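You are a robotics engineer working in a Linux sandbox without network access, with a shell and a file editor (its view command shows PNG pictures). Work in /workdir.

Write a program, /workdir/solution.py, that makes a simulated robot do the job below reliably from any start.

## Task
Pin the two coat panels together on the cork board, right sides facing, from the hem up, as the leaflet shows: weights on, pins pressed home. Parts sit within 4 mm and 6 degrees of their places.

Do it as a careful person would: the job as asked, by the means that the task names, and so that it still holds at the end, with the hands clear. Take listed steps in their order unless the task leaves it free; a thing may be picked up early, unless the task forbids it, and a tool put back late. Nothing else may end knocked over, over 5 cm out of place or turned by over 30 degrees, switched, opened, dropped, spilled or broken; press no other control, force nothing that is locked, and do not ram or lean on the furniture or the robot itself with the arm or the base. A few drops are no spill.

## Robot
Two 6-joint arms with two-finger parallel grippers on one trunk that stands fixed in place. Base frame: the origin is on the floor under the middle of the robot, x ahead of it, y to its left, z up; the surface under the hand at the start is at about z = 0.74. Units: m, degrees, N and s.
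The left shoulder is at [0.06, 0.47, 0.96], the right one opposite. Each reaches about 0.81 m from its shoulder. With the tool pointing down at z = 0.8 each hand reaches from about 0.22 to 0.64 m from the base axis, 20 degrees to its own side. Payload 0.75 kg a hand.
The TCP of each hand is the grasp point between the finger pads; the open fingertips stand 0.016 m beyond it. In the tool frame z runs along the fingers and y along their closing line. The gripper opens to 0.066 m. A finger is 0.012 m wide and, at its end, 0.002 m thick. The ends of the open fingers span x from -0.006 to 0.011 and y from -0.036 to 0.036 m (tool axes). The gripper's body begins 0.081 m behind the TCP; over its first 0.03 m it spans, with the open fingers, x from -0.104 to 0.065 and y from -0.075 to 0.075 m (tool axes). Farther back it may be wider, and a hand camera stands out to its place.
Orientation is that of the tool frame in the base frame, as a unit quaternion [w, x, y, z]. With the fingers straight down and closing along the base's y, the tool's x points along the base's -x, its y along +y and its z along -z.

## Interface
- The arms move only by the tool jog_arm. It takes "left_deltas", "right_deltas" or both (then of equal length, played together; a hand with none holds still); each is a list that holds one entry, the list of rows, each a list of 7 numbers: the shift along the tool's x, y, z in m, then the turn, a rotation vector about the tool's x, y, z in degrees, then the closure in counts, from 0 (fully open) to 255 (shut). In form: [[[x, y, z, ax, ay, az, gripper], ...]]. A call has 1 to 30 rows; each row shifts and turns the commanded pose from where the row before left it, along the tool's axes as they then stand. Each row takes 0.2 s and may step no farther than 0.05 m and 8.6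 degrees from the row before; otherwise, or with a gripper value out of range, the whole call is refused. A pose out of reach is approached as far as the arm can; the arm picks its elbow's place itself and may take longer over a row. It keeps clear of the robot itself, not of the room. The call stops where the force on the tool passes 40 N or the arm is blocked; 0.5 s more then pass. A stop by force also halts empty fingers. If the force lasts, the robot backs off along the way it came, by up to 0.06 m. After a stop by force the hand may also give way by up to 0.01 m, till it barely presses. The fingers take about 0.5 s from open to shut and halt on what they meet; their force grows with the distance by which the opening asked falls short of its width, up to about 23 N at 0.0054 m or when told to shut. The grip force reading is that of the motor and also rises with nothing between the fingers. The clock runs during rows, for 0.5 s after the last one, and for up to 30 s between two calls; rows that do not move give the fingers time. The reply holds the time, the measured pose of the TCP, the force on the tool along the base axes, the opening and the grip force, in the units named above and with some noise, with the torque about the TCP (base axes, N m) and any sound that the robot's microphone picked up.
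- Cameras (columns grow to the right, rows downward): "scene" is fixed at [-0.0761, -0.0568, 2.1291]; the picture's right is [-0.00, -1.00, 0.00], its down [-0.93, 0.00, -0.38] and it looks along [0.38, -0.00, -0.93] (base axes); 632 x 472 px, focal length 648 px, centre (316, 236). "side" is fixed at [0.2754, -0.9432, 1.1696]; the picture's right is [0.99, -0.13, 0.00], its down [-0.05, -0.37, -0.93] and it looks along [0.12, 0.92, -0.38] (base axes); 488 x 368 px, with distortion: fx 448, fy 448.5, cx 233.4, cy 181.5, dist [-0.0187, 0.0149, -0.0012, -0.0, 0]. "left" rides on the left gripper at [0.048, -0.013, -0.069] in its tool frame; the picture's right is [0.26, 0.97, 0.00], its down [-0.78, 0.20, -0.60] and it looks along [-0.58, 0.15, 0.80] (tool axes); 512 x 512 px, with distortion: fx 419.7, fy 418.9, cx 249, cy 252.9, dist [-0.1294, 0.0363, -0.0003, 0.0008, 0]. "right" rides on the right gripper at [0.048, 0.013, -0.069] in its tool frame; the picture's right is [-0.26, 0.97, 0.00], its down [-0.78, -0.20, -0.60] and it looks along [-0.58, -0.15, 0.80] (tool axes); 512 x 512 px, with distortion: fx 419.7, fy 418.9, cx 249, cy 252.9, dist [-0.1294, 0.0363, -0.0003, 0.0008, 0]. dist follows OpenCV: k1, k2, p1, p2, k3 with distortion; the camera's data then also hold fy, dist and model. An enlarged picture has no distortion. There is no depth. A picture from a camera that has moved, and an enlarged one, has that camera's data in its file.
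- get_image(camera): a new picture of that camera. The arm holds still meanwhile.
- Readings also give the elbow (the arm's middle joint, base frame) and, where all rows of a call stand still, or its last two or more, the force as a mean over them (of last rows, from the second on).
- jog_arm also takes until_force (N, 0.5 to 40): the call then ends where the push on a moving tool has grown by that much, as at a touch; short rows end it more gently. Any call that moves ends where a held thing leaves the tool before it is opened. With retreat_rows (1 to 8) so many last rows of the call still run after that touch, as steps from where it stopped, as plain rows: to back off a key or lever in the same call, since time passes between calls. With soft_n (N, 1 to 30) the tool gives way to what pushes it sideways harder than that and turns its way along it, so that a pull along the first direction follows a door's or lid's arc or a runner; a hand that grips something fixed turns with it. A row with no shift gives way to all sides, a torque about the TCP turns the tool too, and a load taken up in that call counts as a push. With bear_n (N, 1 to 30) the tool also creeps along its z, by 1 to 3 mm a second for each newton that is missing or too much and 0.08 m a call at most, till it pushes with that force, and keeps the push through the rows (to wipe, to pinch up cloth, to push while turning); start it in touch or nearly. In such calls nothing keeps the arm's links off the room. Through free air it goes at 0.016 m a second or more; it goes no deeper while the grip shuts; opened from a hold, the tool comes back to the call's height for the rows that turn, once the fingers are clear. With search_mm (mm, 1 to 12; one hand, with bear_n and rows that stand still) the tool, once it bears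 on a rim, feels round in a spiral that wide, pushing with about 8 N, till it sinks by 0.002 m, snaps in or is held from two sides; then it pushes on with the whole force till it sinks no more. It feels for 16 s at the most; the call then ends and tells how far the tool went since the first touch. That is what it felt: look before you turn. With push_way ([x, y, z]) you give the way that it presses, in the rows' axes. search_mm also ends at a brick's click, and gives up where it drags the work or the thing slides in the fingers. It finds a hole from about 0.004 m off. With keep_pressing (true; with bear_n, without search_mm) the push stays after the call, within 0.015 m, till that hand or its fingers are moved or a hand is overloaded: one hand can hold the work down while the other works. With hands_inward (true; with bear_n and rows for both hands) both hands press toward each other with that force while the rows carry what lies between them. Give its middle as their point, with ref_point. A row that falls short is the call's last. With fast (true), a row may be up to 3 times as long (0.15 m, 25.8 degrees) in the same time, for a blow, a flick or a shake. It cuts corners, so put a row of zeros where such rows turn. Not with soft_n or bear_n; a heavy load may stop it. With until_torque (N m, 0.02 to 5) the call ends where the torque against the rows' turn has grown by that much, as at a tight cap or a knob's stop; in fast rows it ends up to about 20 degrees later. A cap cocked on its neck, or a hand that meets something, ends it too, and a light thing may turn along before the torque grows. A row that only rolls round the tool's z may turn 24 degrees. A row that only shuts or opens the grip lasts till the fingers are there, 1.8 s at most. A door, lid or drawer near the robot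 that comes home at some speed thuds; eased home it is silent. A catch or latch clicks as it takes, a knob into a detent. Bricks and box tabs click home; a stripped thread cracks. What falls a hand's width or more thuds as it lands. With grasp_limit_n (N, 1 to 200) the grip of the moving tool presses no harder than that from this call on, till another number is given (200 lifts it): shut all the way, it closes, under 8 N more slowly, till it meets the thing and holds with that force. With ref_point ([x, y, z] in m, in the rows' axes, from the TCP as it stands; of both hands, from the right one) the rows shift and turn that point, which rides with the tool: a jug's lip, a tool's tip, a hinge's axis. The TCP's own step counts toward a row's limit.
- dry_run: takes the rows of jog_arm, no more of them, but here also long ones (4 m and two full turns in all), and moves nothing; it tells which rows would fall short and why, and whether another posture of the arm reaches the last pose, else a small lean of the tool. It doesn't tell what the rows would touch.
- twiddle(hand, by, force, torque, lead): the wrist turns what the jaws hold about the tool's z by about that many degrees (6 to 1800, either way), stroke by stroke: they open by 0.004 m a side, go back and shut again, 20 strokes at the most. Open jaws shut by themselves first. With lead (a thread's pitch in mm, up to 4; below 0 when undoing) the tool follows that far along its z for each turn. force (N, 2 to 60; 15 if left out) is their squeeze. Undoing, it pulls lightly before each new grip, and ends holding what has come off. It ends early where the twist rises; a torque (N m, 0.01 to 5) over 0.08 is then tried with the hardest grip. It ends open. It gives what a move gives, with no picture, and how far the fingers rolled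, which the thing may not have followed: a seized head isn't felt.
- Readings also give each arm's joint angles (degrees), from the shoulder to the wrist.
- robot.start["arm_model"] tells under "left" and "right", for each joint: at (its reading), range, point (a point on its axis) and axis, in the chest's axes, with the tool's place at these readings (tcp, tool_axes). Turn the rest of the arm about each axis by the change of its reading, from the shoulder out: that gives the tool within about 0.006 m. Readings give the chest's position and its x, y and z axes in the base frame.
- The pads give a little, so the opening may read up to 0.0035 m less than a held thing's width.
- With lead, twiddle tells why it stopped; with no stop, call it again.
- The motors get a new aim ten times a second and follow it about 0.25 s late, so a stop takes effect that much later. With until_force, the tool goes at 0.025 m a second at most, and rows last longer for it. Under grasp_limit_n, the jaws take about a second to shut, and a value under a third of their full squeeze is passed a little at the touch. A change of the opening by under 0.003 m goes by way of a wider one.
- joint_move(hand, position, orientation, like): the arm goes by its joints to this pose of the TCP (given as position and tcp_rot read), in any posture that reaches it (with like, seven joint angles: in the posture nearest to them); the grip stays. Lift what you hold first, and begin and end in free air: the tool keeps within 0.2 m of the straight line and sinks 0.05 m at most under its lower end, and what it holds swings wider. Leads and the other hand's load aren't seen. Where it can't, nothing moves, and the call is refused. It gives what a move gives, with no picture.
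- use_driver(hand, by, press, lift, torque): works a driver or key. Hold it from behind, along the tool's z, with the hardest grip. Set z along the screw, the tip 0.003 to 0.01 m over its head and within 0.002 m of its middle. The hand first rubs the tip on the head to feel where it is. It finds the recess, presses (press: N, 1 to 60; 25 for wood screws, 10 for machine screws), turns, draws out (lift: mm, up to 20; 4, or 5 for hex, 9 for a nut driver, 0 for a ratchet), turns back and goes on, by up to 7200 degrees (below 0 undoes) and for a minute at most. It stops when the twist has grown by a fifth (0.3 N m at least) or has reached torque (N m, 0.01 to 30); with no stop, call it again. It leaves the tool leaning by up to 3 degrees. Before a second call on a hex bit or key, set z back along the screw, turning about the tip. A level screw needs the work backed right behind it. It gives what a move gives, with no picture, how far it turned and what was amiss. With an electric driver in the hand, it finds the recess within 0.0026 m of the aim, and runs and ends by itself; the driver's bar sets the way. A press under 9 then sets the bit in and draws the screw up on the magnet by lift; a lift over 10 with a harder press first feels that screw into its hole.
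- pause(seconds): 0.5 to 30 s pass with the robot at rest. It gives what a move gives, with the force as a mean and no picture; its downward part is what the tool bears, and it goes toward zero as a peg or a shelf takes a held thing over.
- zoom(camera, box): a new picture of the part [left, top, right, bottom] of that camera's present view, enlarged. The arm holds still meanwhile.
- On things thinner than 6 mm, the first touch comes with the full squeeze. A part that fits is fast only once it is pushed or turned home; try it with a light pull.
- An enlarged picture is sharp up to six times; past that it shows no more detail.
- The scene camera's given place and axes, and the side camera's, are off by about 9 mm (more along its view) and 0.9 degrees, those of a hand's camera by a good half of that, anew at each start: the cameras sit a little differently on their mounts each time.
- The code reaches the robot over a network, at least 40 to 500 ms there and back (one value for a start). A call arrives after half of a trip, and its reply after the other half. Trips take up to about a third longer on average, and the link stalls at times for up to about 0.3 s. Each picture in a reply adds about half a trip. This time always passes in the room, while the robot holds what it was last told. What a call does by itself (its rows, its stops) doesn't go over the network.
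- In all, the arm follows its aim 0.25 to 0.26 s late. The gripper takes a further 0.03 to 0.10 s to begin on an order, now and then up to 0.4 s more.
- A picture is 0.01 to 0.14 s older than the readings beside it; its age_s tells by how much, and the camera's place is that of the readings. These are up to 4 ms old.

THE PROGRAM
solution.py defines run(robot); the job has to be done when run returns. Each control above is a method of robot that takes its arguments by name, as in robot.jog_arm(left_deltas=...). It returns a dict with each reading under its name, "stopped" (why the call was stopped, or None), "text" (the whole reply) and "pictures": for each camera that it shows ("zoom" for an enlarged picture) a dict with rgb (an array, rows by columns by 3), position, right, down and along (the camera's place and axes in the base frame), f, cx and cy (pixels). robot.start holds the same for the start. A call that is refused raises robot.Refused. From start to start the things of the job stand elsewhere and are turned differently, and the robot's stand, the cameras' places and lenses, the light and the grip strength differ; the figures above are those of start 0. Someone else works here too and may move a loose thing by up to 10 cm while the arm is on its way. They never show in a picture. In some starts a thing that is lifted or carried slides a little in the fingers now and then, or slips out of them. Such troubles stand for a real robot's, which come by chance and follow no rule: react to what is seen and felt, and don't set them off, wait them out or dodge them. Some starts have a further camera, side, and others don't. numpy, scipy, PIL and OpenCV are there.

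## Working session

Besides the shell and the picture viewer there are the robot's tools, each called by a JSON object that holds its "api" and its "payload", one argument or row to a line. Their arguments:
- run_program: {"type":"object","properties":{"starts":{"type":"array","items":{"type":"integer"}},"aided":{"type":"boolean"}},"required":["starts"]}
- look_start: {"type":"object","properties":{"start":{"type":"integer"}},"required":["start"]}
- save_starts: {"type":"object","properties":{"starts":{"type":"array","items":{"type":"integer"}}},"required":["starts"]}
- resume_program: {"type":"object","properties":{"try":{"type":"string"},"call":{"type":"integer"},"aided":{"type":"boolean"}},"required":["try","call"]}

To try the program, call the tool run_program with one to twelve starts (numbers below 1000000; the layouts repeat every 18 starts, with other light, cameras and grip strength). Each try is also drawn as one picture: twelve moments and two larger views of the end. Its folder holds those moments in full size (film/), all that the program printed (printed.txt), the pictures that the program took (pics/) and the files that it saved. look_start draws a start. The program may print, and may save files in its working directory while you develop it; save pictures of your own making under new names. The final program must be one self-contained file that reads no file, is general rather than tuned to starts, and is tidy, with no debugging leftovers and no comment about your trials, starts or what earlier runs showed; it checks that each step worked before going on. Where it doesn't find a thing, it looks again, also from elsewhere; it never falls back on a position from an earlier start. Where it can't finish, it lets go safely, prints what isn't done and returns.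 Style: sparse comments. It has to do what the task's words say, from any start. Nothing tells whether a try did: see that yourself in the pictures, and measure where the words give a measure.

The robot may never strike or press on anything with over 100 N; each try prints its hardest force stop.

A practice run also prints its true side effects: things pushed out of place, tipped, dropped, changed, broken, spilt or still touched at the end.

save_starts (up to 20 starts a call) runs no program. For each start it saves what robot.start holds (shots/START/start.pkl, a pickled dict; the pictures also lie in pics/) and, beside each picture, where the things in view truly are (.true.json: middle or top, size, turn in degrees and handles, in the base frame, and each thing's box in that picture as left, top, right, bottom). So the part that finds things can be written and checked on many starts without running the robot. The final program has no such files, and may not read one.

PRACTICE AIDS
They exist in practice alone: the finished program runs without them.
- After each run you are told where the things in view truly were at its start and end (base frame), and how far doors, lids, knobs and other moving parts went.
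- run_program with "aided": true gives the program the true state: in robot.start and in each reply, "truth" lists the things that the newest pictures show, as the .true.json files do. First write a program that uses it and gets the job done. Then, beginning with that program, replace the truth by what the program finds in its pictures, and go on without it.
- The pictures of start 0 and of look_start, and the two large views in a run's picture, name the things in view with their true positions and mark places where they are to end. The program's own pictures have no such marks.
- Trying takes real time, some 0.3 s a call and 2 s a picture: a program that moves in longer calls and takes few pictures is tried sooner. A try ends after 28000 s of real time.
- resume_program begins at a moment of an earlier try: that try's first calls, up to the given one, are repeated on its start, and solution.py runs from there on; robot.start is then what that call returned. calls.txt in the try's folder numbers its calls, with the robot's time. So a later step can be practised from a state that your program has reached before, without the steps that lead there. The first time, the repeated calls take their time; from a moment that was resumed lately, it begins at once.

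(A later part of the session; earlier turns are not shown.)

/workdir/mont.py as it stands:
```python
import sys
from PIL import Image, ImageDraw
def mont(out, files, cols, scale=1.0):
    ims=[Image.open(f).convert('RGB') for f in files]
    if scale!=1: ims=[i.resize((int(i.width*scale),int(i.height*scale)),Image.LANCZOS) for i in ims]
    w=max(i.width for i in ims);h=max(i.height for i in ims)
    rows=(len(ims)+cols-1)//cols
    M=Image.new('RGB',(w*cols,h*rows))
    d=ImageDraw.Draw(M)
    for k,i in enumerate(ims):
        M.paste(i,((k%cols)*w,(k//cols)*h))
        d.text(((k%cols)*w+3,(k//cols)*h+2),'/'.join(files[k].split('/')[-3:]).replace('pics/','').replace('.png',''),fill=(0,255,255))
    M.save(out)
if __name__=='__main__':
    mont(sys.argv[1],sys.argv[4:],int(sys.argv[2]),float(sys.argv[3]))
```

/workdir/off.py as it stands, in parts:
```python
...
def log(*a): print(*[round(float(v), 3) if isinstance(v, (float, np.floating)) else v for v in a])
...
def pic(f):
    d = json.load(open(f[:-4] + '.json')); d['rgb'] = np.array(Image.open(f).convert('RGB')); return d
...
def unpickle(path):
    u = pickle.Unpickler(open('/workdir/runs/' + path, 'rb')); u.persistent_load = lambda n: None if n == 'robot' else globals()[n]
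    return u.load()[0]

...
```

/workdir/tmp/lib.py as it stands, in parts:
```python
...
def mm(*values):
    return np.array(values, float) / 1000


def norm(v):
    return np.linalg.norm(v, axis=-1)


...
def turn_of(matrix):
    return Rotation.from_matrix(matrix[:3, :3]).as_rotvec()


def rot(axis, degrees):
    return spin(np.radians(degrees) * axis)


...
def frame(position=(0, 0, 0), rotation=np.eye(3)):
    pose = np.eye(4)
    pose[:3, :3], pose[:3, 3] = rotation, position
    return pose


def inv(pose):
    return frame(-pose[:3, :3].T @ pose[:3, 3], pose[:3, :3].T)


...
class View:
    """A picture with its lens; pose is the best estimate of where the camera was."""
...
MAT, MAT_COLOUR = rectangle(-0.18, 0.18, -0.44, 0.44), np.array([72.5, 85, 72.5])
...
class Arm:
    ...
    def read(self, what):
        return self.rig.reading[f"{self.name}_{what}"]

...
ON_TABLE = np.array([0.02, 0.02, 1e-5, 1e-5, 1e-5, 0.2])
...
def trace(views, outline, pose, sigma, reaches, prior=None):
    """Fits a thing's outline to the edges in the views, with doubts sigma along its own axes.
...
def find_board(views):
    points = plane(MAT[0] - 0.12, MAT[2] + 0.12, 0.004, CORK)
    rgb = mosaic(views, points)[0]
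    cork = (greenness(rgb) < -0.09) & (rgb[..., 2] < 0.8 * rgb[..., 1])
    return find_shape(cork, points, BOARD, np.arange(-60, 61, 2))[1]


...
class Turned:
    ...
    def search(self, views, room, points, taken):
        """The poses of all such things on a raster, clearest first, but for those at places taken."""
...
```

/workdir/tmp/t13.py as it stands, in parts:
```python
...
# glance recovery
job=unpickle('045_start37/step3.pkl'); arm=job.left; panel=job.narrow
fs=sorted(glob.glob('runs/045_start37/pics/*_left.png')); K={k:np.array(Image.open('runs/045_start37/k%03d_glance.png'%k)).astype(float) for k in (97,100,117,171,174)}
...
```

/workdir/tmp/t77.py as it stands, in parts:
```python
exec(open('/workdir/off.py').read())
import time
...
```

```bash
cd /workdir && W=120 ./R 059_start83 56 121 "fix|cheapest|seen|dump|NOTE|REFUSED|TRUTH"; echo; W=120 ./R 059_start87 93 200 "fix|cheapest|seen|dump|NOTE|REFUSED|RAISED"
```

```text
57 glance 0.993 [-0.1 0.2 0.5] [0.3 0. 0.1]
58 l miss [-0.6 1. -0.7] 0.1 F [3 -1 -1] o 66.1
61 glance 0.992 [-1.5 0.6 0.1] [-0.2 0.1 0.1]
64 glance 0.97 [-0. 0. 0.] [-0. 0. -0.]
65 l miss [0.1 -2. 3.3] 0.4 F [-1 0 -1] o 59.2
66 l miss [1.6 -1.8 3.9] 0.5 F [-4 4 0] o 59.2
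67 l miss [1.4 0.1 2.4] 0.6 F [10 -9 0] o 59.2
68 l miss [1.3 1.3 2.6] 0.3 F [-4 6 0] o 59.2
68 let go at [-0.6 0.2 2.4] [-0.1 -0.3 0.1]
74 board 0.995 [-0.1 -0.1 16.] [0. -0. -0.]
74 wide panel 0.994 [0.9 2.5 -0.] [-0. 0. 0.1]
74 push left [5.49 32.99 19.83] [1.2 25.99 19.83] 50.0
77 l miss [2.1 -2.9 2.4] 0.9 F [0 -2 0] o 0.0
78 l miss [2.5 -0.4 0.9] 0.6 F [-4 3 1] o 0.0
79 l miss [2.4 -0.9 1.] 0.8 F [3 -2 1] o 0.0
80 l miss [2.6 -1. 0.9] 0.8 F [0 0 2] o 0.0
81 l miss [2.5 -1.2 0.8] 0.8 F [3 -2 1] o 0.0
85 board 0.388 [-1.7 0.4 16.] [0. -0. 0.1]
85 board 0.991 [-2.2 -11.9 16.] [0. -0. -0.]
85 wide panel 0.402 [0. 1.2 -0.] [0. 0. -0.]
85 wide panel 0.991 [7.1 11.1 0.] [-0. 0. 4.6]
85 push left [41.16 40.72 18.11] [36.98 20.47 18.11] 25.0
88 l miss [0.3 -0.7 0.7] 0.4 F [6 -6 1] o 0.0
89 l miss [2.2 1.2 0.9] 0.4 F [6 -3 1] o 0.0
90 l miss [3. 1.3 0.7] 0.4 F [-5 7 0] o 0.0
91 l miss [2.8 1.2 0.7] 0.6 F [6 -3 0] o 0.0
92 l miss [4.8 1.2 0.6] 0.6 F [0 2 4] o 0.0
96 board 0.995 [0.1 -0.3 16.] [0. -0. -0.]
96 wide panel 0.407 [4.4 -3. 2.8] [-4.4 0.4 3.4]
96 wide panel 1.0 [7.8 -0.3 0.] [-0. 0. -0.5]
96 push left [138.19 20.43 19.83] [124.42 21.73 19.83] 50.0
100 l miss [0.6 -1.1 0.7] 0.5 F [-3 2 0] o 0.0
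101 l miss [2.5 -2.4 2.7] 1.0 F [3 -2 2] o 0.0
102 l miss [-0.5 -1.8 3.] 0.7 F [4 -3 0] o 0.0
106 board 0.99 [0. -0.2 16.] [0. -0. -0.]
106 wide panel 1.0 [7.2 -0.3 0.] [-0. 0. -0.5]
106 push left [137.51 20.58 19.83] [124.41 21.8 19.83] 50.0
110 l miss [2.2 -2.3 0.7] 0.5 F [12 -8 1] o 0.0
111 l miss [3.2 -0.7 1.4] 0.8 F [3 -2 0] o 0.0
112 l miss [0.5 0. 1.3] 0.6 F [-4 2 0] o 0.0
113 l miss [0.5 0.2 0.9] 0.6 F [-4 3 1] o 0.0
114 l miss [0.5 -0.1 0.8] 0.6 F [5 -2 0] o 0.0
118 board 0.99 [0.1 -0.2 16.] [0. -0. -0.]
118 wide panel 0.976 [-0.1 -0.1 0.] [-0. 0. -0.2]
121 flat 0.983 [-0.3 -0. 1.] [0.4 -0.2 0.1] [0.07 0.38 0.71 0.98 1.24]

93 flat 0.688 [0.5 -0.4 1.6] [0.6 -0.3 -0.] [0.4 0.82 1.24 1.6 1.93]
94 TRUTH side [3 0 14] 0/0 front [3 -189 12] 180/180 board [0. 0.] 0 s[250 -16 121]/0
94 STEP 4 lay the wide panel True clock 202.2
94 turn right [3.5 -22.2 -8.3] [-0. -0. -175.1] [-87.8 -32.1 11.3] [-176. -9.5 -31.] [-53.6 100.2 211.] [-89.4 11.8 -11.
98 glance 0.935 [-0.4 -0.6 -0.9] [-0.4 -0.2 0.]
99 r miss [0. 0.3 -0.7] 0.1 F [-2 -2 -1] o 48.0
102 glance 0.982 [0.5 -0.7 -0.] [-0.5 0.2 -0.]
109 glance 0.848 [-0. 0. 0.5] [0.8 0.1 0.]
111 glance 0.915 [-0.4 -0.2 -0.1] [-0.1 -0.4 -0.]
112 l miss [0.6 -1. 0.8] 0.2 F [3 -2 -2] o 62.2
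117 glance 0.87 [0.7 -0.5 -0.2] [-0.6 -0.2 0.2]
122 glance 0.826 [0.4 -0. 0.8] [0.3 -0. -0.1]
123 l miss [1.1 -1.2 2.1] 0.5 F [4 -11 0] o 45.6
124 l miss [3.1 -0.2 2.1] 0.7 F [3 -2 -3] o 45.6
125 l miss [2.6 1.6 3.] 0.5 F [-2 8 -1] o 45.6
126 l miss [2.8 1.3 2.] 0.4 F [5 -8 2] o 45.6
126 let go at [1. 0.3 2.] [-0.1 -0.4 -0.]
133 board 0.991 [-0.4 -0. 16.] [-0. -0. -0.]
133 narrow panel 0.889 [-0.4 45.3 0.] [-0. -0. 0.1]
133 wide panel 1.0 [-0.3 -0.4 -0.] [-0. -0. 0.]
133 push right [-7.42 51.9 18.] [-5.5 1.85 18.] 0.0
138 r miss [-0.7 -0.9 -2.1] 0.1 F [1 1 1] o 0.0
139 r miss [-5.8 8.8 -0.2] 1.0 F [2 7 -1] o 0.0
140 r miss [-7.2 8.3 -1.7] 1.0 F [2 9 -1] o 0.0
141 r miss [-7.4 4.2 -1.9] 0.8 F [0 5 0] o 0.0
142 r miss [-7.1 4.2 -1.9] 0.6 F [-4 1 -1] o 0.0
148 board 0.332 [-1.5 0.1 16.] [-0. -0. 0.3]
148 board 0.994 [-1.6 -40.9 16.] [-0. -0. 1.2]
148 narrow panel 0.776 [4.2 0.3 -0.] [0. -0. -0.2]
148 wide panel 0.525 [3.1 0.6 0.] [0. 0. -1.7]
148 wide panel 0.579 [2.9 -2. 0.] [-0. 0. -1.4]
148 wide panel 0.582 [5.1 29.4 -0.] [-179.9 5.7 0.]
148 FAILURE there is no way to turn the wide panel over 
149 TRUTH side [5 10 14] 1/0 front [4 26 16] 1/0 b[-82 420 13]/0 b[100 391 13]/0 p[-124 -206 3]/90 p[-85 -308 16]/0 p[-6
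161 board 0.983 [-0. -0.1 16.] [-0. -0. -0.]
161 narrow panel 0.805 [3.9 -0.1 1.3] [3.9 0.3 -0.2]
161 wide panel 0.524 [5.6 29.9 0.] [-179.9 6.7 0.]
161 wide panel 0.538 [2.8 0.7 0.] [0. -0. -2.2]
161 wide panel 0.532 [3.6 27.7 0.] [-180. 1.2 0.]
161 shown brass weight 0.786 0.929 265 [109.9 379.7 14.] [-0. -0. -0.] [-0. 0. 1.]
161 shown brass weight 0.762 0.595 265 [-70.9 412.5 14.] [-0. 0. 0.] [0. 0. 1.]
161 shown red pin 0.647 1.0 144 [-31.7 -227.4 5.5] [85.8 -32. -32.] [-0.65 -0.76 -0.]
161 shown red pin 0.583 1.0 140 [-121.5 -215.9 5.5] [81.8 44.5 44.5] [0.84 -0.54 -0.]
161 shown red pin 0.702 1.0 95 [236.4 -239.4 -3.5] [90. -1.6 -1.6] [-0.04 -1. 0.]
161 shown white pin 0.782 1.0 139 [134.4 -279. 5.5] [79.4 50.3 50.3] [0.9 -0.43 -0.]
161 shown white pin 0.655 1.0 144 [118.6 -304.9 20.5] [47.4 -95.7 -95.7] [-0.8 0.61 -0.]
161 shown white pin 0.606 1.0 143 [-14.2 -338.7 20.5] [69.4 69.1 69.1] [1. -0.01 -0.]
161 shown white pin 0.614 0.929 131 [10.1 -317.9 24.] [-2.7 -0.7 -0.] [-0.01 0.05 1.]
161 shown white pin 0.581 0.881 136 [-90. -315.7 24.] [-1.7 -1.1 0.] [-0.02 0.03 1.]
161 shown white pin 0.597 0.929 128 [-64.2 -271.1 24.] [-2. 1.8 -0.] [0.03 0.03 1.]
161 loose b[110 380 14]^ b[-71 413 14]^ r[-32 -227 6] r[-121 -216 6] r[236 -239 -3] w[134 -279 5] w[119 -305 20] w[-14 -
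161 push right [-65.12 59.01 16.] [-72.4 50.87 16.] 0.0
163 r miss [0.5 1.2 2.4] 0.3 F [-2 -3 2] o 0.0
164 r miss [1.2 1.4 0.2] 0.5 F [-2 0 -1] o 0.0
165 r miss [1.2 1.5 0.1] 0.6 F [3 4 1] o 0.0
166 r miss [-0.1 1.7 -0.1] 0.7 F [2 2 -1] o 0.0
167 r miss [-0.3 1.5 -0.1] 0.6 F [4 6 1] o 0.0
171 board 0.982 [-0.1 -0.3 16.] [-0. -0. -0.]
171 narrow panel 0.794 [2.5 0.2 -0.] [0. -0. -0.1]
171 wide panel 0.632 [1.3 -2. 0.] [0. -0. -1.]
171 wide panel 0.644 [1.2 -2. 0.] [0. -0. -1.2]
171 wide panel 0.584 [1.8 18.8 0.] [180. 1.1 -0.]
171 push right [129.11 17.6 18.11] [123.19 24.68 18.11] 25.0
175 r miss [3.6 1.4 4.] 0.7 F [4 3 3] o 0.0
176 r miss [8.9 -6.1 3.9] 1.2 F [8 2 2] o 0.0
177 r miss [6.4 -4.6 3.9] 0.9 F [2 -1 4] o 0.0
178 r miss [6.4 -4.3 3.7] 1.1 F [4 -1 6] o 0.0
179 r miss [5.4 -3.7 3.9] 1.0 F [-1 -5 3] o 0.0
185 board 0.987 [-0.1 0. 16.] [-0. -0. 0.]
185 narrow panel 0.793 [2.6 0.4 -0.] [0. -0. 0.]
185 wide panel 0.614 [-1.9 1.3 -0.] [0. -0. 0.]
185 wide panel 0.606 [-1.9 1.2 -0.] [-0. 0. 0.]
185 wide panel 0.589 [1.8 17.6 0.] [-180. 2.1 0.]
185 push right [159.35 2.04 21.21] [151.24 0.22 21.21] 40.0
189 r miss [2.3 -0.5 -1.8] 0.3 F [3 1 0] o 0.0
190 r miss [0.3 1.1 -1.5] 0.2 F [0 1 0] o 0.0
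191 r miss [0.6 0.6 -1.8] 0.2 F [-3 -1 1] o 0.0
192 r miss [-0.4 -0.3 -1.9] 0.2 F [3 2 -2] o 0.0
198 board 0.987 [-0.1 -0.2 16.] [-0. -0. -0.]
198 narrow panel 0.785 [0.1 0.6 -0.] [0. -0. -0.]
198 wide panel 0.569 [-0.6 0.2 0.] [-0. 0. -0.]
198 wide panel 0.624 [-1.1 -1.8 0.] [0. -0. -1.2]
198 wide panel 0.566 [-0.5 19.4 0.] [180. 0.9 -0.]
198 push right [79.81 -51.66 16.] [82.76 -43.64 16.] 0.0
```

```bash
cd /workdir && sed -n '73,85p' runs/059_start83/calls.txt | cut -c1-200; ls runs/059_start83/film; grep -h "\] board" runs/05[5-9]*/log.txt | awk '$4>0.6' | tr -d '[]' | awk '{d=sqrt($5*$5+$6*$6); if (d>1.5) print}' | wc -l; grep -H "\] board" runs/05[5-9]*/log.txt | tr -d '[]' | awk '$4>0.6 {d=sqrt($5*$5+$6*$6); if (d>1.5) print}' | tr -s ' '
```

```text
73 141.2 s zoom
74 141.3 s zoom
75 143.3 s jog_arm
76 146.2 s joint_move
77 148.6 s jog_arm
78 150.6 s jog_arm
79 152.2 s jog_arm
80 153.7 s jog_arm
81 155.4 s jog_arm
82 157.4 s jog_arm
83 160.1 s joint_move
84 160.2 s zoom
85 160.3 s zoom
00_0s.png
01_48s.png
02_77s.png
03_98s.png
04_128s.png
05_160s.png
06_202s.png
07_242s.png
08_319s.png
09_389s.png
10_458s.png
11_498s.png
7
runs/058_start77/log.txt:79 439/58 board 0.982 -4.4 0.2 16. 0. -0. 0.3
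runs/058_start93/log.txt:319 1796/194 board 0.987 -2.8 -1.4 16. 0. -0. -0.3
runs/059_start100/log.txt:102 525/58 board 0.993 -2.2 0.5 16. 0. -0. -0.4
runs/059_start73/log.txt:120 490/50 board 0.986 -2.5 0.7 16. 0. -0. -0.3
runs/059_start83/log.txt:85 382/48 board 0.991 -2.2 -11.9 16. 0. -0. -0.
runs/059_start87/log.txt:148 662/61 board 0.994 -1.6 -40.9 16. -0. -0. 1.2
runs/059_start92/log.txt:718 2582/399 board 0.989 -0.1 -3.1 16. -0. 0. 0.3
```

```bash
cd /workdir && python3 - <<'EOF'
import glob,os
L=open('runs/059_start83/calls.txt').read().split('\n')
fs=sorted(f for f in glob.glob('runs/059_start83/pics/*.png') if '/000_' not in f)
ps=[l.split()[0] for l in L if l.endswith(('zoom','get_image'))]
print([(n,os.path.basename(f)) for n,f in zip(ps,fs) if 60<int(n)<100])
EOF
W=120 ./R 059_start100 56 102 "fix|cheapest|seen|dump|NOTE|REFUSED|shown|starts|tug" | tail -12; W=130 ./R 059_start73 100 121 "fix|cheapest|seen|dump|NOTE|REFUSED|shown"; W=130 ./R 058_start93 290 320 "fix|cheapest|seen|dump|NOTE|REFUSED|shown|starts|poise" | tail -12;  grep -o "board \[[^]]*\]" runs/058_start{77,93}/log.txt | uniq
```

```text
[('61', '074_left.png'), ('64', '077_left.png'), ('73', '088_zoom.png'), ('74', '089_zoom.png'), ('84', '101_zoom.png'), ('85', '103_zoom.png'), ('95', '116_zoom.png'), ('96', '117_zoom.png')]
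67 r miss [-0.7 -0. -0.2] 0.2 F [-2 -1 -1] o 23.7
68 r miss [0.8 0.9 1.8] 0.3 F [-2 -2 5] o 24.1
69 r miss [0.9 0.8 1.9] 0.1 F [0 1 7] o 24.1
70 r miss [0.9 0.8 1.9] 0.5 F [1 3 6] o 23.7
71 r miss [2.1 -3.5 1.9] 0.5 F [-1 -3 0] o 12.9
71 lever [-54.2 -291.8 30.2] [0. 180. 0.] [0. 0.89 -0.45]
102 board 0.993 [-2.2 0.5 16.] [0. -0. -0.4]
102 narrow panel 0.961 [0.1 -216.4 -4.] [180. 0.1 -0.]
102 wide panel 0.807 [-0.1 215.4 -2.] [-0. 0. 0.]
102 loose b[-39 417 14]^ b[85 323 14]^ r[-10 -312 24]^ r[-122 -270 6] r[108 -281 5] w[-80 -434 6] w[-134 -137 6] w[27 -4
102 STEP 3 free the pins True clock 263.8
102 carry left 0.059 [32.1 -8.6 12.] [0.8 130. -0.4]
101 glance 0.896 [1.1 -0.1 0.5] [0.6 -0.2 -0.2]
102 l miss [0.6 0.2 -0.7] 0.2 F [0 0 -1] o 56.2
107 glance 0.838 [1.2 -1.4 -2.7] [-4.2 -0.4 -0.1]
110 glance 0.856 [-1. 0.1 -1.4] [-0.8 2. 0.4]
111 l miss [0.9 0.3 2.1] 0.3 F [-6 8 -1] o 39.2
112 l miss [4.1 1.4 1.4] 0.5 F [11 -12 2] o 39.2
113 l miss [4.2 2.3 1.3] 1.0 F [12 -14 1] o 39.2
114 l miss [1.5 1.7 4.7] 0.4 F [-5 11 -1] o 39.2
114 let go at [-0.2 0.7 4.8] [0.1 -0.4 -0.]
120 board 0.986 [-2.5 0.7 16.] [0. -0. -0.3]
120 narrow panel 0.884 [-0.1 4.6 0.] [0. -0. 0.3]
120 wide panel 1.0 [0.4 0.1 0.] [0. 0. 0.]
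120 push left [2.4 6.95 20.12] [1.16 -2.92 20.12] 25.0
292 tug 6.0 [-1.85 1.36 3.22] 18.43 [4.3, 1.3, -4.1] 9.9
294 tug 6.0 [-3.09 2.5 4.23] 32.193 [-5.5, 0.8, 3.0] 10.4
296 tug 8.0 [-3.87 4.03 5.82] 44.542 [-7.0, 3.3, 8.5] 10.4
298 tug 8.0 [-2.75 0.51 7.32] 50.626 [-1.0, -0.7, -0.8] 9.9
300 tug 16.0 [-2.1 -0.54 18.79] 50.67 [-0.5, 0.3, -0.1] 9.9
307 RAISED the white pin was stuck in the block
307 FAILURE the white pin was stuck in the block 
308 TRUTH side [-1 -1 14] 0/0 front [-1 -30 16] 0/0 b[-3 -1 31]/0 b[-4 -1 31]/0 p[-87 -284 3]/90 p[-89 -358 16]/0 p[-42 -263 3]/90
319 board 0.987 [-2.8 -1.4 16.] [0. -0. -0.3]
319 narrow panel 0.83 [-0.2 -0.5 -0.] [0. 0. 0.1]
319 wide panel 0.984 [0.3 0.4 -0.] [-0. 0. 0.1]
319 loose r[62 -258 6] r[-87 -281 6] w[133 -406 6] w[2 -200 6] w[-42 -260 6] w[-83 -358 24]^ w[17 -358 24]^
runs/058_start77/log.txt:board [-4.  0.]
runs/058_start77/log.txt:board [-5.  0.]
runs/058_start77/log.txt:board [-4.  0.]
runs/058_start93/log.txt:board [-1.  0.]
runs/058_start93/log.txt:board [-4. -1.]
```

```bash
cd /workdir/runs/059_start83 && python3 /workdir/mont.py /workdir/tmp/m.png 4 0.6 pics/088_zoom.png pics/089_zoom.png pics/101_zoom.png pics/103_zoom.png; grep "^\[\(7[4-9]\|8[0-5]\) " log.txt | tr -s ' ' | cut -c1-200
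```

```text
[74 339/47] board 0.995 [-0.1 -0.1 16. ] [ 0. -0. -0.]
[74 340/47] wide panel 0.994 [ 0.9 2.5 -0. ] [-0. 0. 0.1]
[74 340/48] push left [ 5.49 32.99 19.83] [ 1.2 25.99 19.83] 50.0
[75 342/48] cheapest get there with the left hand 0.072
[77 349/48] l miss [ 2.1 -2.9 2.4] 0.9 F [ 0 -2 0] o 0.0
[78 357/48] l miss [ 2.5 -0.4 0.9] 0.6 F [-4 3 1] o 0.0
[79 360/48] l miss [ 2.4 -0.9 1. ] 0.8 F [ 3 -2 1] o 0.0
[80 367/48] l miss [ 2.6 -1. 0.9] 0.8 F [0 0 2] o 0.0
[81 374/48] l miss [ 2.5 -1.2 0.8] 0.8 F [ 3 -2 1] o 0.0
[85 382/48] board 0.388 [-1.7 0.4 16. ] [ 0. -0. 0.1]
[85 382/48] board 0.991 [ -2.2 -11.9 16. ] [ 0. -0. -0.]
[85 383/49] wide panel 0.402 [ 0. 1.2 -0. ] [ 0. 0. -0.]
[85 384/50] wide panel 0.991 [ 7.1 11.1 0. ] [-0. 0. 4.6]
[85 384/50] push left [41.16 40.72 18.11] [36.98 20.47 18.11] 25.0
[85 384/50] cheapest get there with the left hand 0.136
[85 386/51] REFUSED joint_move it found no way there; nothing moved
```

View /workdir/tmp/m.png

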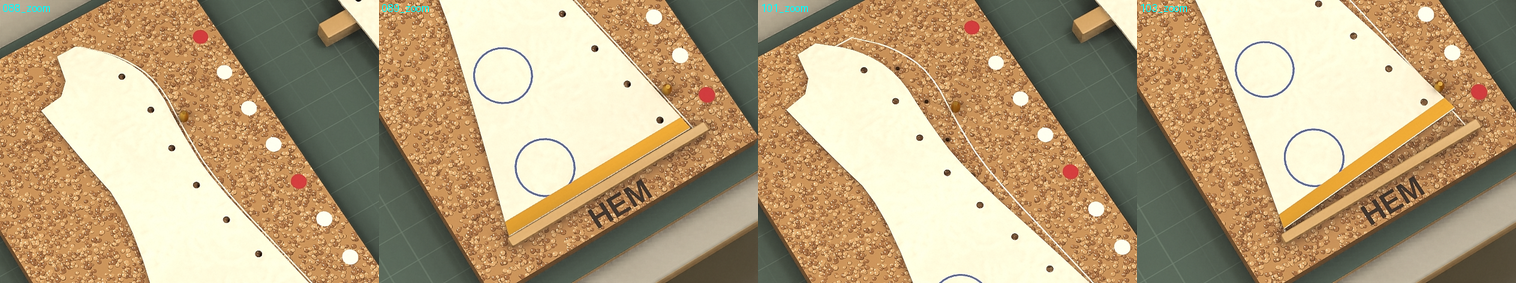

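```bash
cd /workdir && cat >> off.py <<'EOF'
def views_at(run, call, job):
    """the run of overhead zooms that ends at this call"""
    d = '/workdir/runs/' + run
    L = [l.split() for l in open(d + '/calls.txt') if l[0].isdigit()]
    fs = sorted((f for f in glob.glob(d + '/pics/*.png') if '/000_' not in f), key=lambda f: int(os.path.basename(f).split('_')[0]))
    at = dict(zip([int(l[0]) for l in L if l[-1] in ('zoom', 'get_image')], fs)); out = []
    g = MAT_COLOUR / np.median(job.rig.mat_colours['scene'][:9], 0)
    while call in at and 'zoom' in at[call]:
        v = View(pic(at[call]), g); call -= 1
        if norm((v.given - job.overhead.lens.given)[:3, 3]) > .01: break
        v.pose = job.overhead.lens.pose; out.append(v)
    return out[::-1]
EOF
cat > tmp/t.py <<'EOF'
exec(open('/workdir/off.py').read())
import re
for run in sorted(glob.glob('/workdir/runs/05[89]_*')):
    name=os.path.basename(run); L=open(run+'/log.txt').read().split('\n'); last=None; job=unpickle(name+'/step3.pkl'); tr=''
    for l in L:
        if '] narrow panel' in l: last=(int(l[1:].split()[0]), [float(v) for v in re.findall(r'-?\d+\.\d*', l.split('panel')[1])])
        if 'TRUTH' in l: tr=re.sub(' +',' ',l.split('front')[1][:22])
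        if ('STEP 5' in l or 'STEP 6 onto' in l or 'STEP 7 lay' in l) and 'True' in l:
            views=views_at(name,last[0],job)
            board,s=max((trace(views,board_outline,g,ON_TABLE,mm(8,4,1.5)) for g in (job.board,find_board(views))),key=lambda f:f[1])
            p=job.narrow; seat=board@p.seat
            g=seat@frame(mm(*last[1][1:3],0),rot(Z,last[1][6]))
            a,sa=trace(views,p.outline,g,ON_TABLE,mm(1.5,1))
            b,sb=trace(views,p.outline,a,(.02,.02,1e-5,1e-5,.05,.2),mm(2,1.5,1))
            c,sc=trace(views,p.outline,b,(.02,.02,1e-5,.2,.05,.2),mm(2,1.5,1))
            print(name[:3],name[9:],last[0],'%.2f %.2f %.2f'%(sa,sb,sc),((inv(seat)@a)[:2,3]*1000).round(1),'pitch %.2f'%np.degrees(turn_of(inv(seat)@b))[1],np.degrees(turn_of(inv(seat)@c))[:2], tr if '059' in name else '')
EOF
python3 tmp/t.py
```

```text
058 100 178 0.89 0.90 0.91 [0.8 0.3] pitch -0.32 [-0.99 -0.31] 
058 73 144 0.89 0.89 0.89 [ 0.4 -0.1] pitch -0.23 [ 0.19 -0.23] 
058 76 155 0.98 0.98 0.98 [-0.3 -0.1] pitch 0.01 [-0.58  0.01] 
058 77 176 0.94 0.94 0.94 [-0.6 -0.2] pitch 0.48 [0.71 0.49] 
058 80 156 0.96 0.97 0.97 [-1.   0.2] pitch 0.53 [-0.    0.52] 
058 81 133 0.90 0.91 0.90 [-0.4  0.6] pitch 0.13 [-2.01  0.34] 
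058 84 159 0.81 0.81 0.82 [-0.4  0. ] pitch 0.21 [-1.21 -0.12] 
058 85 118 0.95 0.95 0.95 [-0.4 -0.1] pitch 0.10 [-0.69 -0.08] 
058 86 139 0.88 0.87 0.88 [-0.4 -0.4] pitch 0.73 [-0.32  0.65] 
058 89 121 0.96 0.97 0.96 [-0.2 -0.1] pitch -0.50 [-1.97 -0.99] 
058 93 139 0.98 0.99 0.98 [-0.3 -0.4] pitch 0.09 [0.27 0.1 ] 
059 73 145 0.98 0.98 0.98 [-0.4 -0.2] pitch -0.10 [ 0.78 -0.09]  [ 0 -28 16] 0/0 boa
059 73 169 0.94 0.95 0.99 [-1.9 -1. ] pitch -0.02 [-4.13  0.03]  [ -3 -29 21] 0/6 boa
059 73 204 0.82 0.80 0.78 [0.6 0.2] pitch -0.16 [ 2.03 -0.21]  [ 0 -27 16] -1/0 bo
059 77 167 0.99 0.99 0.99 [-0.2 -0.3] pitch 0.04 [0.77 0.05]  [ 1 -28 16] 0/0 boa
059 77 189 0.96 0.96 0.96 [0.3 1.6] pitch -0.01 [1.19 0.01]  [ 2 -27 16] 1/0 boa
059 77 263 0.99 0.98 0.98 [ 0.2 -0.3] pitch -0.06 [ 0.57 -0.05]  [ 2 -29 16] 0/0 boa
059 80 139 0.91 0.92 0.92 [0.2 0.1] pitch -0.46 [-1.03 -0.41]  [ 3 -28 16] 0/0 boa
059 80 160 0.88 0.88 0.87 [0.1 0.2] pitch -0.24 [-0.22 -0.24]  [ 2 -28 16] 0/0 boa
059 80 160 0.88 0.88 0.87 [0.1 0.2] pitch -0.24 [-0.22 -0.24]  [ 2 -28 16] 0/0 boa
059 83 221 0.94 0.93 0.93 [0.  0.1] pitch -0.05 [-1.01 -0.04]  [ 1 -40 16] 0/0 boa
059 83 245 0.92 0.91 0.91 [0.4 0.2] pitch -0.09 [-1.51 -0.05]  [ 1 -40 16] 0/0 boa
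059 83 259 0.91 0.91 0.91 [-0.   0.3] pitch -0.10 [-1.48 -0.1 ]  [ 1 -40 16] 0/0 boa
059 84 181 0.98 0.98 0.98 [-0.2 -0.4] pitch -0.05 [-2.03 -0.85]  [ 3 -29 16] 0/0 boa
059 84 206 0.89 0.90 0.92 [-0.2  0.4] pitch -0.14 [-2.5  -0.83]  [ 3 -28 16] 0/0 boa
059 84 226 0.98 0.98 0.98 [-0.3 -0.4] pitch 0.10 [-0.88 -0.05]  [ 2 -29 16] 0/0 boa
059 87 261 0.78 0.80 0.80 [0.1 0.5] pitch -0.37 [ 0.96 -0.19]  [ 0 27 16] 1/0 board 
059 87 337 0.96 0.96 0.96 [-0.1  0.5] pitch -0.28 [-0.84 -0.45]  [ 1 -18 16] 1/0 boa
059 87 356 0.97 0.97 0.97 [-0.3 -0.3] pitch -0.06 [-0.63 -0.21]  [ 1 -19 16] 1/0 boa
059 90 221 0.99 0.99 0.99 [ 0.2 -0.3] pitch 0.02 [-1.51 -0.27]  [ 3 -29 16] 0/0 boa
059 90 246 0.87 0.92 1.00 [ 0.7 -1.7] pitch 1.36 [-6.94 -0.22]  [ 3 -31 20] -1/8 bo
059 90 313 0.99 0.99 0.99 [-0.1 -0.3] pitch -0.12 [-1.41 -0.43]  [ 2 -30 16] 0/0 boa
059 92 682 0.98 0.98 0.98 [-0.3 -0.3] pitch 0.11 [-0.78 -0.13]  [ 0 -33 16] 0/0 boa
059 92 741 0.90 0.90 0.90 [ 0.1 -0. ] pitch -0.09 [-1.51 -0.53]  [ 0 -35 16] 0/0 boa
059 92 773 0.98 0.98 0.98 [-0.4 -0.2] pitch 0.27 [-0.75  0.05]  [ 0 -35 16] 0/0 boa
059 96 138 0.86 0.88 0.88 [ 0.7 -0.3] pitch -0.48 [-0.65 -0.39]  [-46 -29 16] 0/0 boa
059 96 178 0.84 0.84 0.87 [-0.2  0.5] pitch -0.51 [-1.31 -0.43]  [-47 -29 16] 0/0 boa
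059 96 272 0.92 0.92 0.94 [0.2 0.9] pitch -0.41 [-2.01 -0.32]  [-47 -28 16] 0/0 boa
059 97 143 0.99 0.99 0.99 [-0.1 -0.2] pitch -0.04 [-0.27 -0.04]  [ 3 -29 16] 0/0 boa
059 97 221 0.81 0.86 0.86 [ 2.5 -5.2] pitch -1.23 [-2.21 -1.26]  [ 4 -35 23] 0/4 boa
059 97 384 0.98 0.98 0.98 [ 0.2 -0.3] pitch 0.05 [0.45 0.05]  [ 3 -28 16] 0/0 boa
```

```bash
cd /workdir && for s in 92 97 96 83 100; do grep -hE -A4 "\] (carry|shift) " runs/059_start$s/log.txt | grep -vE "cheapest|REFUSED|^--" | tr -s ' ' | sed -E 's/^\[([0-9]+) [0-9\/]+\]/\1/; s/\[ /[/g; s/ \]/]/g' | head -0; done; python3 - <<'EOF'
import glob,re
for d in sorted(glob.glob('/workdir/runs/059*')):
    L=[re.sub(r'\s+',' ',l).replace('[ ','[').replace(' ]',']') for l in open(d+'/log.txt') if not re.search('cheapest|REFUSED',l)]
    for i,l in enumerate(L):
        if re.search(r'\] (carry|shift) ',l) and 'STEP 3' not in L[i-2] and ('76' not in d):
            t=[x.split('] ',1)[1] for x in L[i:i+5]]
            print(d[-3:],l[1:4],t[0][:7],t[0].split(' ',2)[2][:48].ljust(48),'|',t[1][7:30].ljust(23),'|',t[2].split('miss')[-1].split(']')[0].ljust(16),'|',t[3][:22], 'X' if 'RAISED' in t[4] else '')
EOF
```

```text
100 137 carry r 0.059 [38.7 -8.7 16.9] [1. 160. -0.2]            | 0.921 [-1.2 0.1 1.3] [0 |  [0.4 1. -0.1    | glance 0.957 [0.2 0. - 
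100 177 carry r 0.059 [38.7 -8.7 16.9] [1. 160. -0.2]            | 0.913 [-0.9 -0.1 1.] [0 |  [-0. -0.3 2.5   | RAISED the right hand  
100 201 carry r 0.059 [38.7 -8.7 16.9] [1. 160. -0.2]            | 0.913 [-1.3 0.1 1.3] [0 |  [-0.4 0. -0.5   | glance 0.966 [0.4 -0.1 
100 241 carry r 0.059 [38.7 -8.7 16.9] [1. 160. -0.2]            | 0.905 [-1. -0.2 0.9] [0 |  [1.6 0.6 1.7    | STOPPED jog_arm stoppe X
100 271 carry r 0.059 [38.7 -8.7 16.9] [1. 160. -0.2]            | 0.92 [-1.1 0.2 0.9] [0. |  [1. -1.1 0.     | glance 0.965 [-0.3 -0. 
100 310 carry r 0.059 [38.7 -8.7 16.9] [1. 160. -0.2]            | 0.911 [-1.3 -0. 1.4] [- |  [-0.1 -0.2 -0.3 | glance 0.974 [0.2 -0.2 
100 350 carry r 0.059 [38.7 -8.7 16.9] [1. 160. -0.2]            | 0.911 [-1.1 0.2 1.3] [0 |  [0.5 -0.4 1.3   | RAISED the right hand  
100 382 carry r 0.059 [38.7 -8.7 16.9] [1. 160. -0.2]            | 0.913 [-1.2 0.3 1.5] [0 |  [0.8 0.3 0.5    | glance 0.983 [1. -0. - X
100 435 carry r 0.059 [38.7 -8.7 16.9] [1. 160. -0.2]            | 0.921 [-1.4 -0.2 1.1] [ |  [-1. -1.2 -0.2  | glance 0.958 [0.3 -1.1 
t73 149 carry l 0.042 [-41.3 -26.9 16.9] [-8.8 159.8 1.5]        | 0.956 [0.1 -0.4 -0.] [- |  [0. 2.7 0.4     | glance 0.895 [0.4 2.4  
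t73 173 carry l 0.042 [-41.3 -26.9 13.2] [-8.8 159.8 1.5]        | 0.878 [1.2 -0.7 -0.] [- |  [0.4 -0.2 1.2   | glance 0.888 [-1.4 0.3 
t77 170 carry r 0.042 [-41.3 -26.9 16.9] [-8.8 159.8 1.5]        | 0.98 [-0.8 -0.2 0.1] [- |  [0.4 -0.5 0.5   | glance 0.913 [0.4 -0.2 
t80 142 carry r 0.04 [-21.3 -24.7 16.9] [-8.8 159.8 1.5]         | 0.967 [-0.3 -0.4 0.2] [ |  [1.4 -0.5 0.4   | glance 0.828 [-0.4 1.1 
t83 177 shift l 0.04 [-24.1 -25. 17.3] [-8.1 147.8 2.3]          | 0.938 [-0.3 0.1 -0.1] [ |  [0.8 0.1 1.4    | RAISED the left hand m 
t83 198 shift l 0.04 [-24.1 -25. 17.3] [-8.1 147.8 2.3]          | 0.93 [-0.9 0. 0.4] [0.1 |  [1.9 -1.2 0.7   | l miss [3.1 1.2 0.4] 0 
t83 225 carry l 0.04 [-24.1 -25. 17.] [-8.1 147.8 2.3]           | 0.936 [-0.9 -0.1 0.4] [ |  [0.2 -0.1 0.5   | glance 0.937 [0.7 0.1  
t84 185 carry r 0.04 [-16.5 -24.2 15.] [9.9 -179.7 -0.]          | 0.989 [-0.4 -0.1 -0.2]  |  [-0.1 -0.7 0.2  | glance 0.908 [-0.1 0.3 
t87 272 carry r 0.038 [3.5 -22.2 15.] [7.6 -179.8 -0.]           | 0.618 [-0.6 -0.4 -1.6]  |  [2. 0.9 3.4     | RAISED the right hand  
t87 294 carry r 0.038 [3.5 -22.2 15.] [7.6 -179.8 -0.]           | 0.632 [-0.5 -0.7 -1.7]  |  [-0.5 -0. 1.8   | RAISED the right hand  
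t87 316 carry r 0.038 [3.5 -22.2 15.] [7.6 -179.8 -0.]           | 0.803 [-0.7 0. 0.5] [-0 |  [0.5 -0.6 -0.7  | glance 0.849 [0.5 1. - 
t90 93  carry r 0.059 [38.7 -8.7 16.9] [1. 160. -0.2]            | 0.985 [-0.8 0.1 1.1] [0 |  [0.1 -0.5 0.3   | glance 0.957 [0.5 -0.2 
t90 225 carry r 0.04 [-16.5 -24.2 15.] [9.9 -179.7 -0.]          | 0.989 [-0.4 0.1 0.2] [0 |  [-0.2 -0.3 -0.1 | glance 0.859 [-0.5 -0. 
t90 264 carry r 0.04 [-16.5 -24.2 15.] [9.9 -179.7 -0.]          | 0.951 [-0.3 0.2 0.4] [- |  [-0.1 0.5 -0.   | glance 0.892 [0.1 -0.5 
t92 92  carry r 0.059 [32.2 -8.6 14.5] [177.1 -1.1 31.2]         | 1.0 [0.2 0.2 0.9] [0.5  |  [0.9 0.1 2.6    | RAISED the right hand  
t92 137 carry r 0.059 [32.2 -8.6 14.5] [177.1 -1.1 31.2]         | 1.0 [0.1 0.1 0.9] [0.5  |  [0.1 1.2 0.8    | glance 0.954 [1.4 2.4  
t92 178 carry r 0.059 [32.2 -8.6 14.5] [177.1 -1.1 31.2]         | 0.822 [0.3 0.2 0.8] [0. |  [0. 1.1 2.5     | RAISED the right hand  
t92 209 carry r 0.059 [32.2 -8.6 14.5] [177.1 -1.1 31.2]         | 1.0 [0.3 0.2 0.9] [0.6  |  [0. 0.8 0.5     | glance 0.963 [0.7 1.9  
t92 248 carry r 0.059 [32.2 -8.6 14.5] [177.1 -1.1 31.2]         | 0.818 [0.2 0.3 0.9] [0. |  [-0.7 -0.7 2.2  | RAISED the right hand  
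t92 293 carry r 0.059 [32.2 -8.6 14.5] [177.1 -1.1 31.2]         | 1.0 [0.2 0.2 0.9] [0.5  |  [1.1 -0.3 1.5   | RAISED the right hand  
t92 349 carry r 0.059 [32.2 -8.6 14.5] [177.1 -1.1 31.2]         | 1.0 [0.2 0.1 0.7] [0.4  |  [1. 0.7 2.      | RAISED the right hand  
t92 406 carry r 0.059 [32.2 -8.6 14.5] [177.1 -1.1 31.2]         | 1.0 [0.4 0.1 0.8] [0.6  |  [-0.2 0.1 2.1   | RAISED the right hand  
t92 623 carry r 0.04 [-16.5 -24.2 15.] [9.9 -179.7 -0.]          | 0.915 [-0.5 0.1 0.3] [0 |  [-0.4 -1. 0.5   | STOPPED jog_arm stoppe 
t92 686 carry r 0.04 [-16.5 -24.2 15.] [9.9 -179.7 -0.]          | 0.966 [-0.2 0. 0.1] [-0 |  [-0.6 -0.1 1.1  | STOPPED jog_arm stoppe 
t92 718 carry r 0.04 [-16.5 -24.2 15.] [9.9 -179.7 -0.]          | 0.978 [-0. 0.1 0.1] [0. |  [0.2 0.5 0.5    | glance 0.878 [-0.1 -0. 
t96 142 carry r 0.04 [-16.5 -24.2 15.] [9.9 -179.7 -0.]          | 0.967 [-0.5 -0.4 0.1] [ |  [1.2 1. 1.2     | RAISED the right hand  
t96 160 carry r 0.04 [-16.5 -24.2 15.] [9.9 -179.7 -0.]          | 0.962 [-0.6 -0.3 0.] [0 |  [-0.5 -0.6 0.3  | glance 0.875 [-0.1 0.2 
t96 185 carry r 0.04 [-16.5 -24.2 15.] [9.9 -179.7 -0.]          | 0.907 [-0.5 -0.3 0.5] [ |  [0.3 -0. 1.5    | RAISED the right hand  
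t96 207 carry r 0.04 [-16.5 -24.2 15.] [9.9 -179.7 -0.]          | 0.907 [-0.4 -0.2 0.3] [ |  [-0.2 -0.1 -0.1 | glance 0.886 [-0.6 0.9 
t97 147 carry l 0.04 [-16.5 -24.2 15.] [9.9 -179.7 -0.]          | 0.973 [0.2 -0. 0.2] [0. |  [1.4 -1.7 1.5   | STOPPED jog_arm stoppe 
t97 171 carry l 0.04 [-16.5 -24.2 15.] [9.9 -179.7 -0.]          | 0.912 [-1.1 -1.3 4.8] [ |  [0.9 -0.2 1.9   | RAISED the left hand m 
t97 197 carry l 0.04 [-16.5 -24.2 15.] [9.9 -179.7 -0.]          | 0.696 [1.9 -1.2 5.3] [- |  [-0.3 1.1 0.4   | glance 0.828 [-2.4 -0. 
t97 225 carry l 0.035 [29.4 -20.6 12.8] [171. -0.7 55.6]         | 0.82 [-0.4 -1.3 1.9] [- |  [0.6 -0.6 3.6   | RAISED the left hand m 
t97 246 carry l 0.042 [-36.5 -26.4 15.] [9.9 -179.7 -0.]         | 0.869 [-1.3 -1.7 4.7] [ |  [0.1 0.1 1.3    | RAISED the left hand m 
t97 290 carry l 0.035 [35.9 -20.6 17.] [0.6 148. -0.2]           | 0.868 [-1.3 -1.1 4.2] [ |  [0.2 -0.5 1.2   | glance 0.849 [2. -0.4  
t97 319 carry l 0.059 [38.7 -8.7 13.2] [1. 160. -0.2]            | 0.951 [0.6 -0.4 0.1] [- |  [0. -0.1 -0.3   | glance 0.946 [-0.5 -0. 
t97 344 carry l 0.038 [3.5 -22.2 11.3] [7.6 -179.8 -0.]          | 0.553 [-4.1 0.4 -3.1] [ |  [1. -0.1 2.8    | glance 0.822 [4.7 -0.  
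```

```bash
cd /workdir && python3 - <<'EOF'
import glob,re
for d in sorted(glob.glob('/workdir/runs/059*')):
    out=[];on=False
    for l in open(d+'/log.txt'):
        if 'STEP 3' in l or 'STEP 4' in l: on=True; who='wide' if 'STEP 3' in l else 'narrow'; out.append('||')
        if '] flat' in l: on=False
        if not on: continue
        t=re.sub(r'\s+',' ',l.split('] ',1)[-1]).replace('[ ','[').replace(' ]',']').strip()
        if t.startswith(('turn ','carry ','shift ','push ')): out.append(t[0].upper()+t.split()[1][0])
        elif t.startswith('let go'): out.append(t.split('at ')[1].split(']')[0]+']')
        elif t.startswith('board') and max(abs(float(v)) for v in t.split('[')[1].split()[:2])>.6: out.append('B'+','.join(t.split('[')[1].split()[:2]))
        elif t.startswith(who+' panel'): out.append('('+' '.join(t.split('[')[1].split()[:2])+' '+t.split()[-1][:-1]+')')
    print(d[-3:],' '.join(out)[:520])
EOF
```

```text
100 || Cl [-0. -0.5 0.9] (0.1 26. 0.1) Pl (-0.1 -0.1 0.1) ||
t73 || Cl [0.3 0.2 1.] (-0.1 4.3 -0.1) Pl (-0.2 -0.2 -0.) || Tr [-0.2 0.7 4.8] B-2.5,0.7 (-0.1 4.6 0.3) Pl (-0.3 0. 0.) Pl (-0.4 -0.2 0.)
t76 || Cl [0.2 1.1 -0.1] (-0.2 12.4 -0.) Pl (-0.2 -0.3 0.) ||
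t77 || Cl [0.6 -0.8 6.4] B-0.9,0.4 (0. 16.6 0.1) Pl (-0.2 0.7 -0.) || Tr [0.2 1.9 1.4] (-0.4 5.2 0.3) Pl (0.3 -0. 0.) Pl (0.1 -0.4 0.) Pl (-0. -0.4 0.) Pl (-0.1 -0.4 0.) Pl (-0.2 -0.3 0.1)
t80 || Cl [-0.6 0.5 1.5] (-0.1 2.5 -0.1) Pl (-0.1 -0.1 0.) || Tr [0. 1.7 4.2] (-0.2 10.6 0.5) Pl (0.4 0. -0.) Pl (0.2 0. -0.)
t83 || Cl [-0.6 0.2 2.4] (0.9 2.5 0.1) Pl B-1.7,0.4 B-2.2,-11.9 (0. 1.2 -0.) (7.1 11.1 4.6) Pl (4.4 -3. 3.4) (7.8 -0.3 -0.5) Pl (7.2 -0.3 -0.5) Pl (-0.1 -0.1 -0.2) || Tr (0.6 -217.7 -0.) (2.4 -204.8 -0.) Tr [-0.8 -2. 0.6] (2.6 -0. -0.) Sl (2.6 0.5 0.) Sl [-2.2 1.4 0.9] (0.3 0.8 -0.1) Pl (0. 0.1 0.1)
t84 || Cl [1.4 1. 2.1] (-0.2 19. -0.) Pl (-0.3 -0.3 0.1) (-0.3 -0.3 0.1) (-54.7 -75.6 -3.3) || Tr [1.6 0.9 3.] (-0.4 4. 0.2) Pr (-0. 2.2 0.1) Pr (-0.1 2.1 0.1) Pr (-0.1 1.5 0.) Pr (-0.2 -0.4 0.1)
t87 || Cl [-0. 0.8 -0.2] (-0.1 45.3 0.1) Pl (-0.3 -0.4 0.1) || Tr [1. 0.3 2.] (-0.4 45.3 0.1) Pr B-1.5,0.1 B-1.6,-40.9 (4.2 0.3 -0.2) (3.9 -0.1 -0.2) Pr (2.5 0.2 -0.1) Pr (2.6 0.4 0.) Pr (0.1 0.6 -0.) Pr (0.1 0.6 -0.) Pr (0.1 0.6 -0.) (0.1 0.5 -0.) (0.1 0.5 -0.) (0.1 0.5 -0.)
t90 || Cl [-0.2 -0.4 3.9] (0.1 10.4 0.) Pl (-0.3 -0.1 -0.1) || Tr [0.2 0.3 1.8] (-0.2 4.8 0.6) Pr (0.2 -0.3 0.)
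t92 || Cl [-0.4 -1. 4.7] (0.3 2.4 0.) Pl (0.1 -0.4 0.) || Tr [0. -0.2 1.4] (-0.4 5.2 0.1) Pr (0.6 5.2 0.) Pr (1.4 5.2 -0.) Pr B-0.2,-1.3 (3.4 0. -0.5) Pr (2.3 0.4 -0.1) Pl (2.1 0.5 0.) Pl (2.1 0.5 0.) Pl (2.1 0.6 0.) Pl (2.1 0.7 0.) Pl (2.1 0.7 0.1)
t96 || Cl [-0.7 -1.1 1.] (-0.1 33.7 0.1) Pl (0.1 -0. 0.) || Tr [-0.1 -0.8 0.8] (0.5 8.5 0.1) Pr (-0.1 0.7 0.4) Pl B0.2,-1. (0.7 -0.3 0.)
t97 || Cl [-0.3 -1.1 1.4] (-0.1 2.3 -0.) Pl (-0.2 -0.1 -0.) || Tr [-1.3 -0. 0.4] (0. 3.7 0.1) Pl (-0.1 -0.2 0.1)
```

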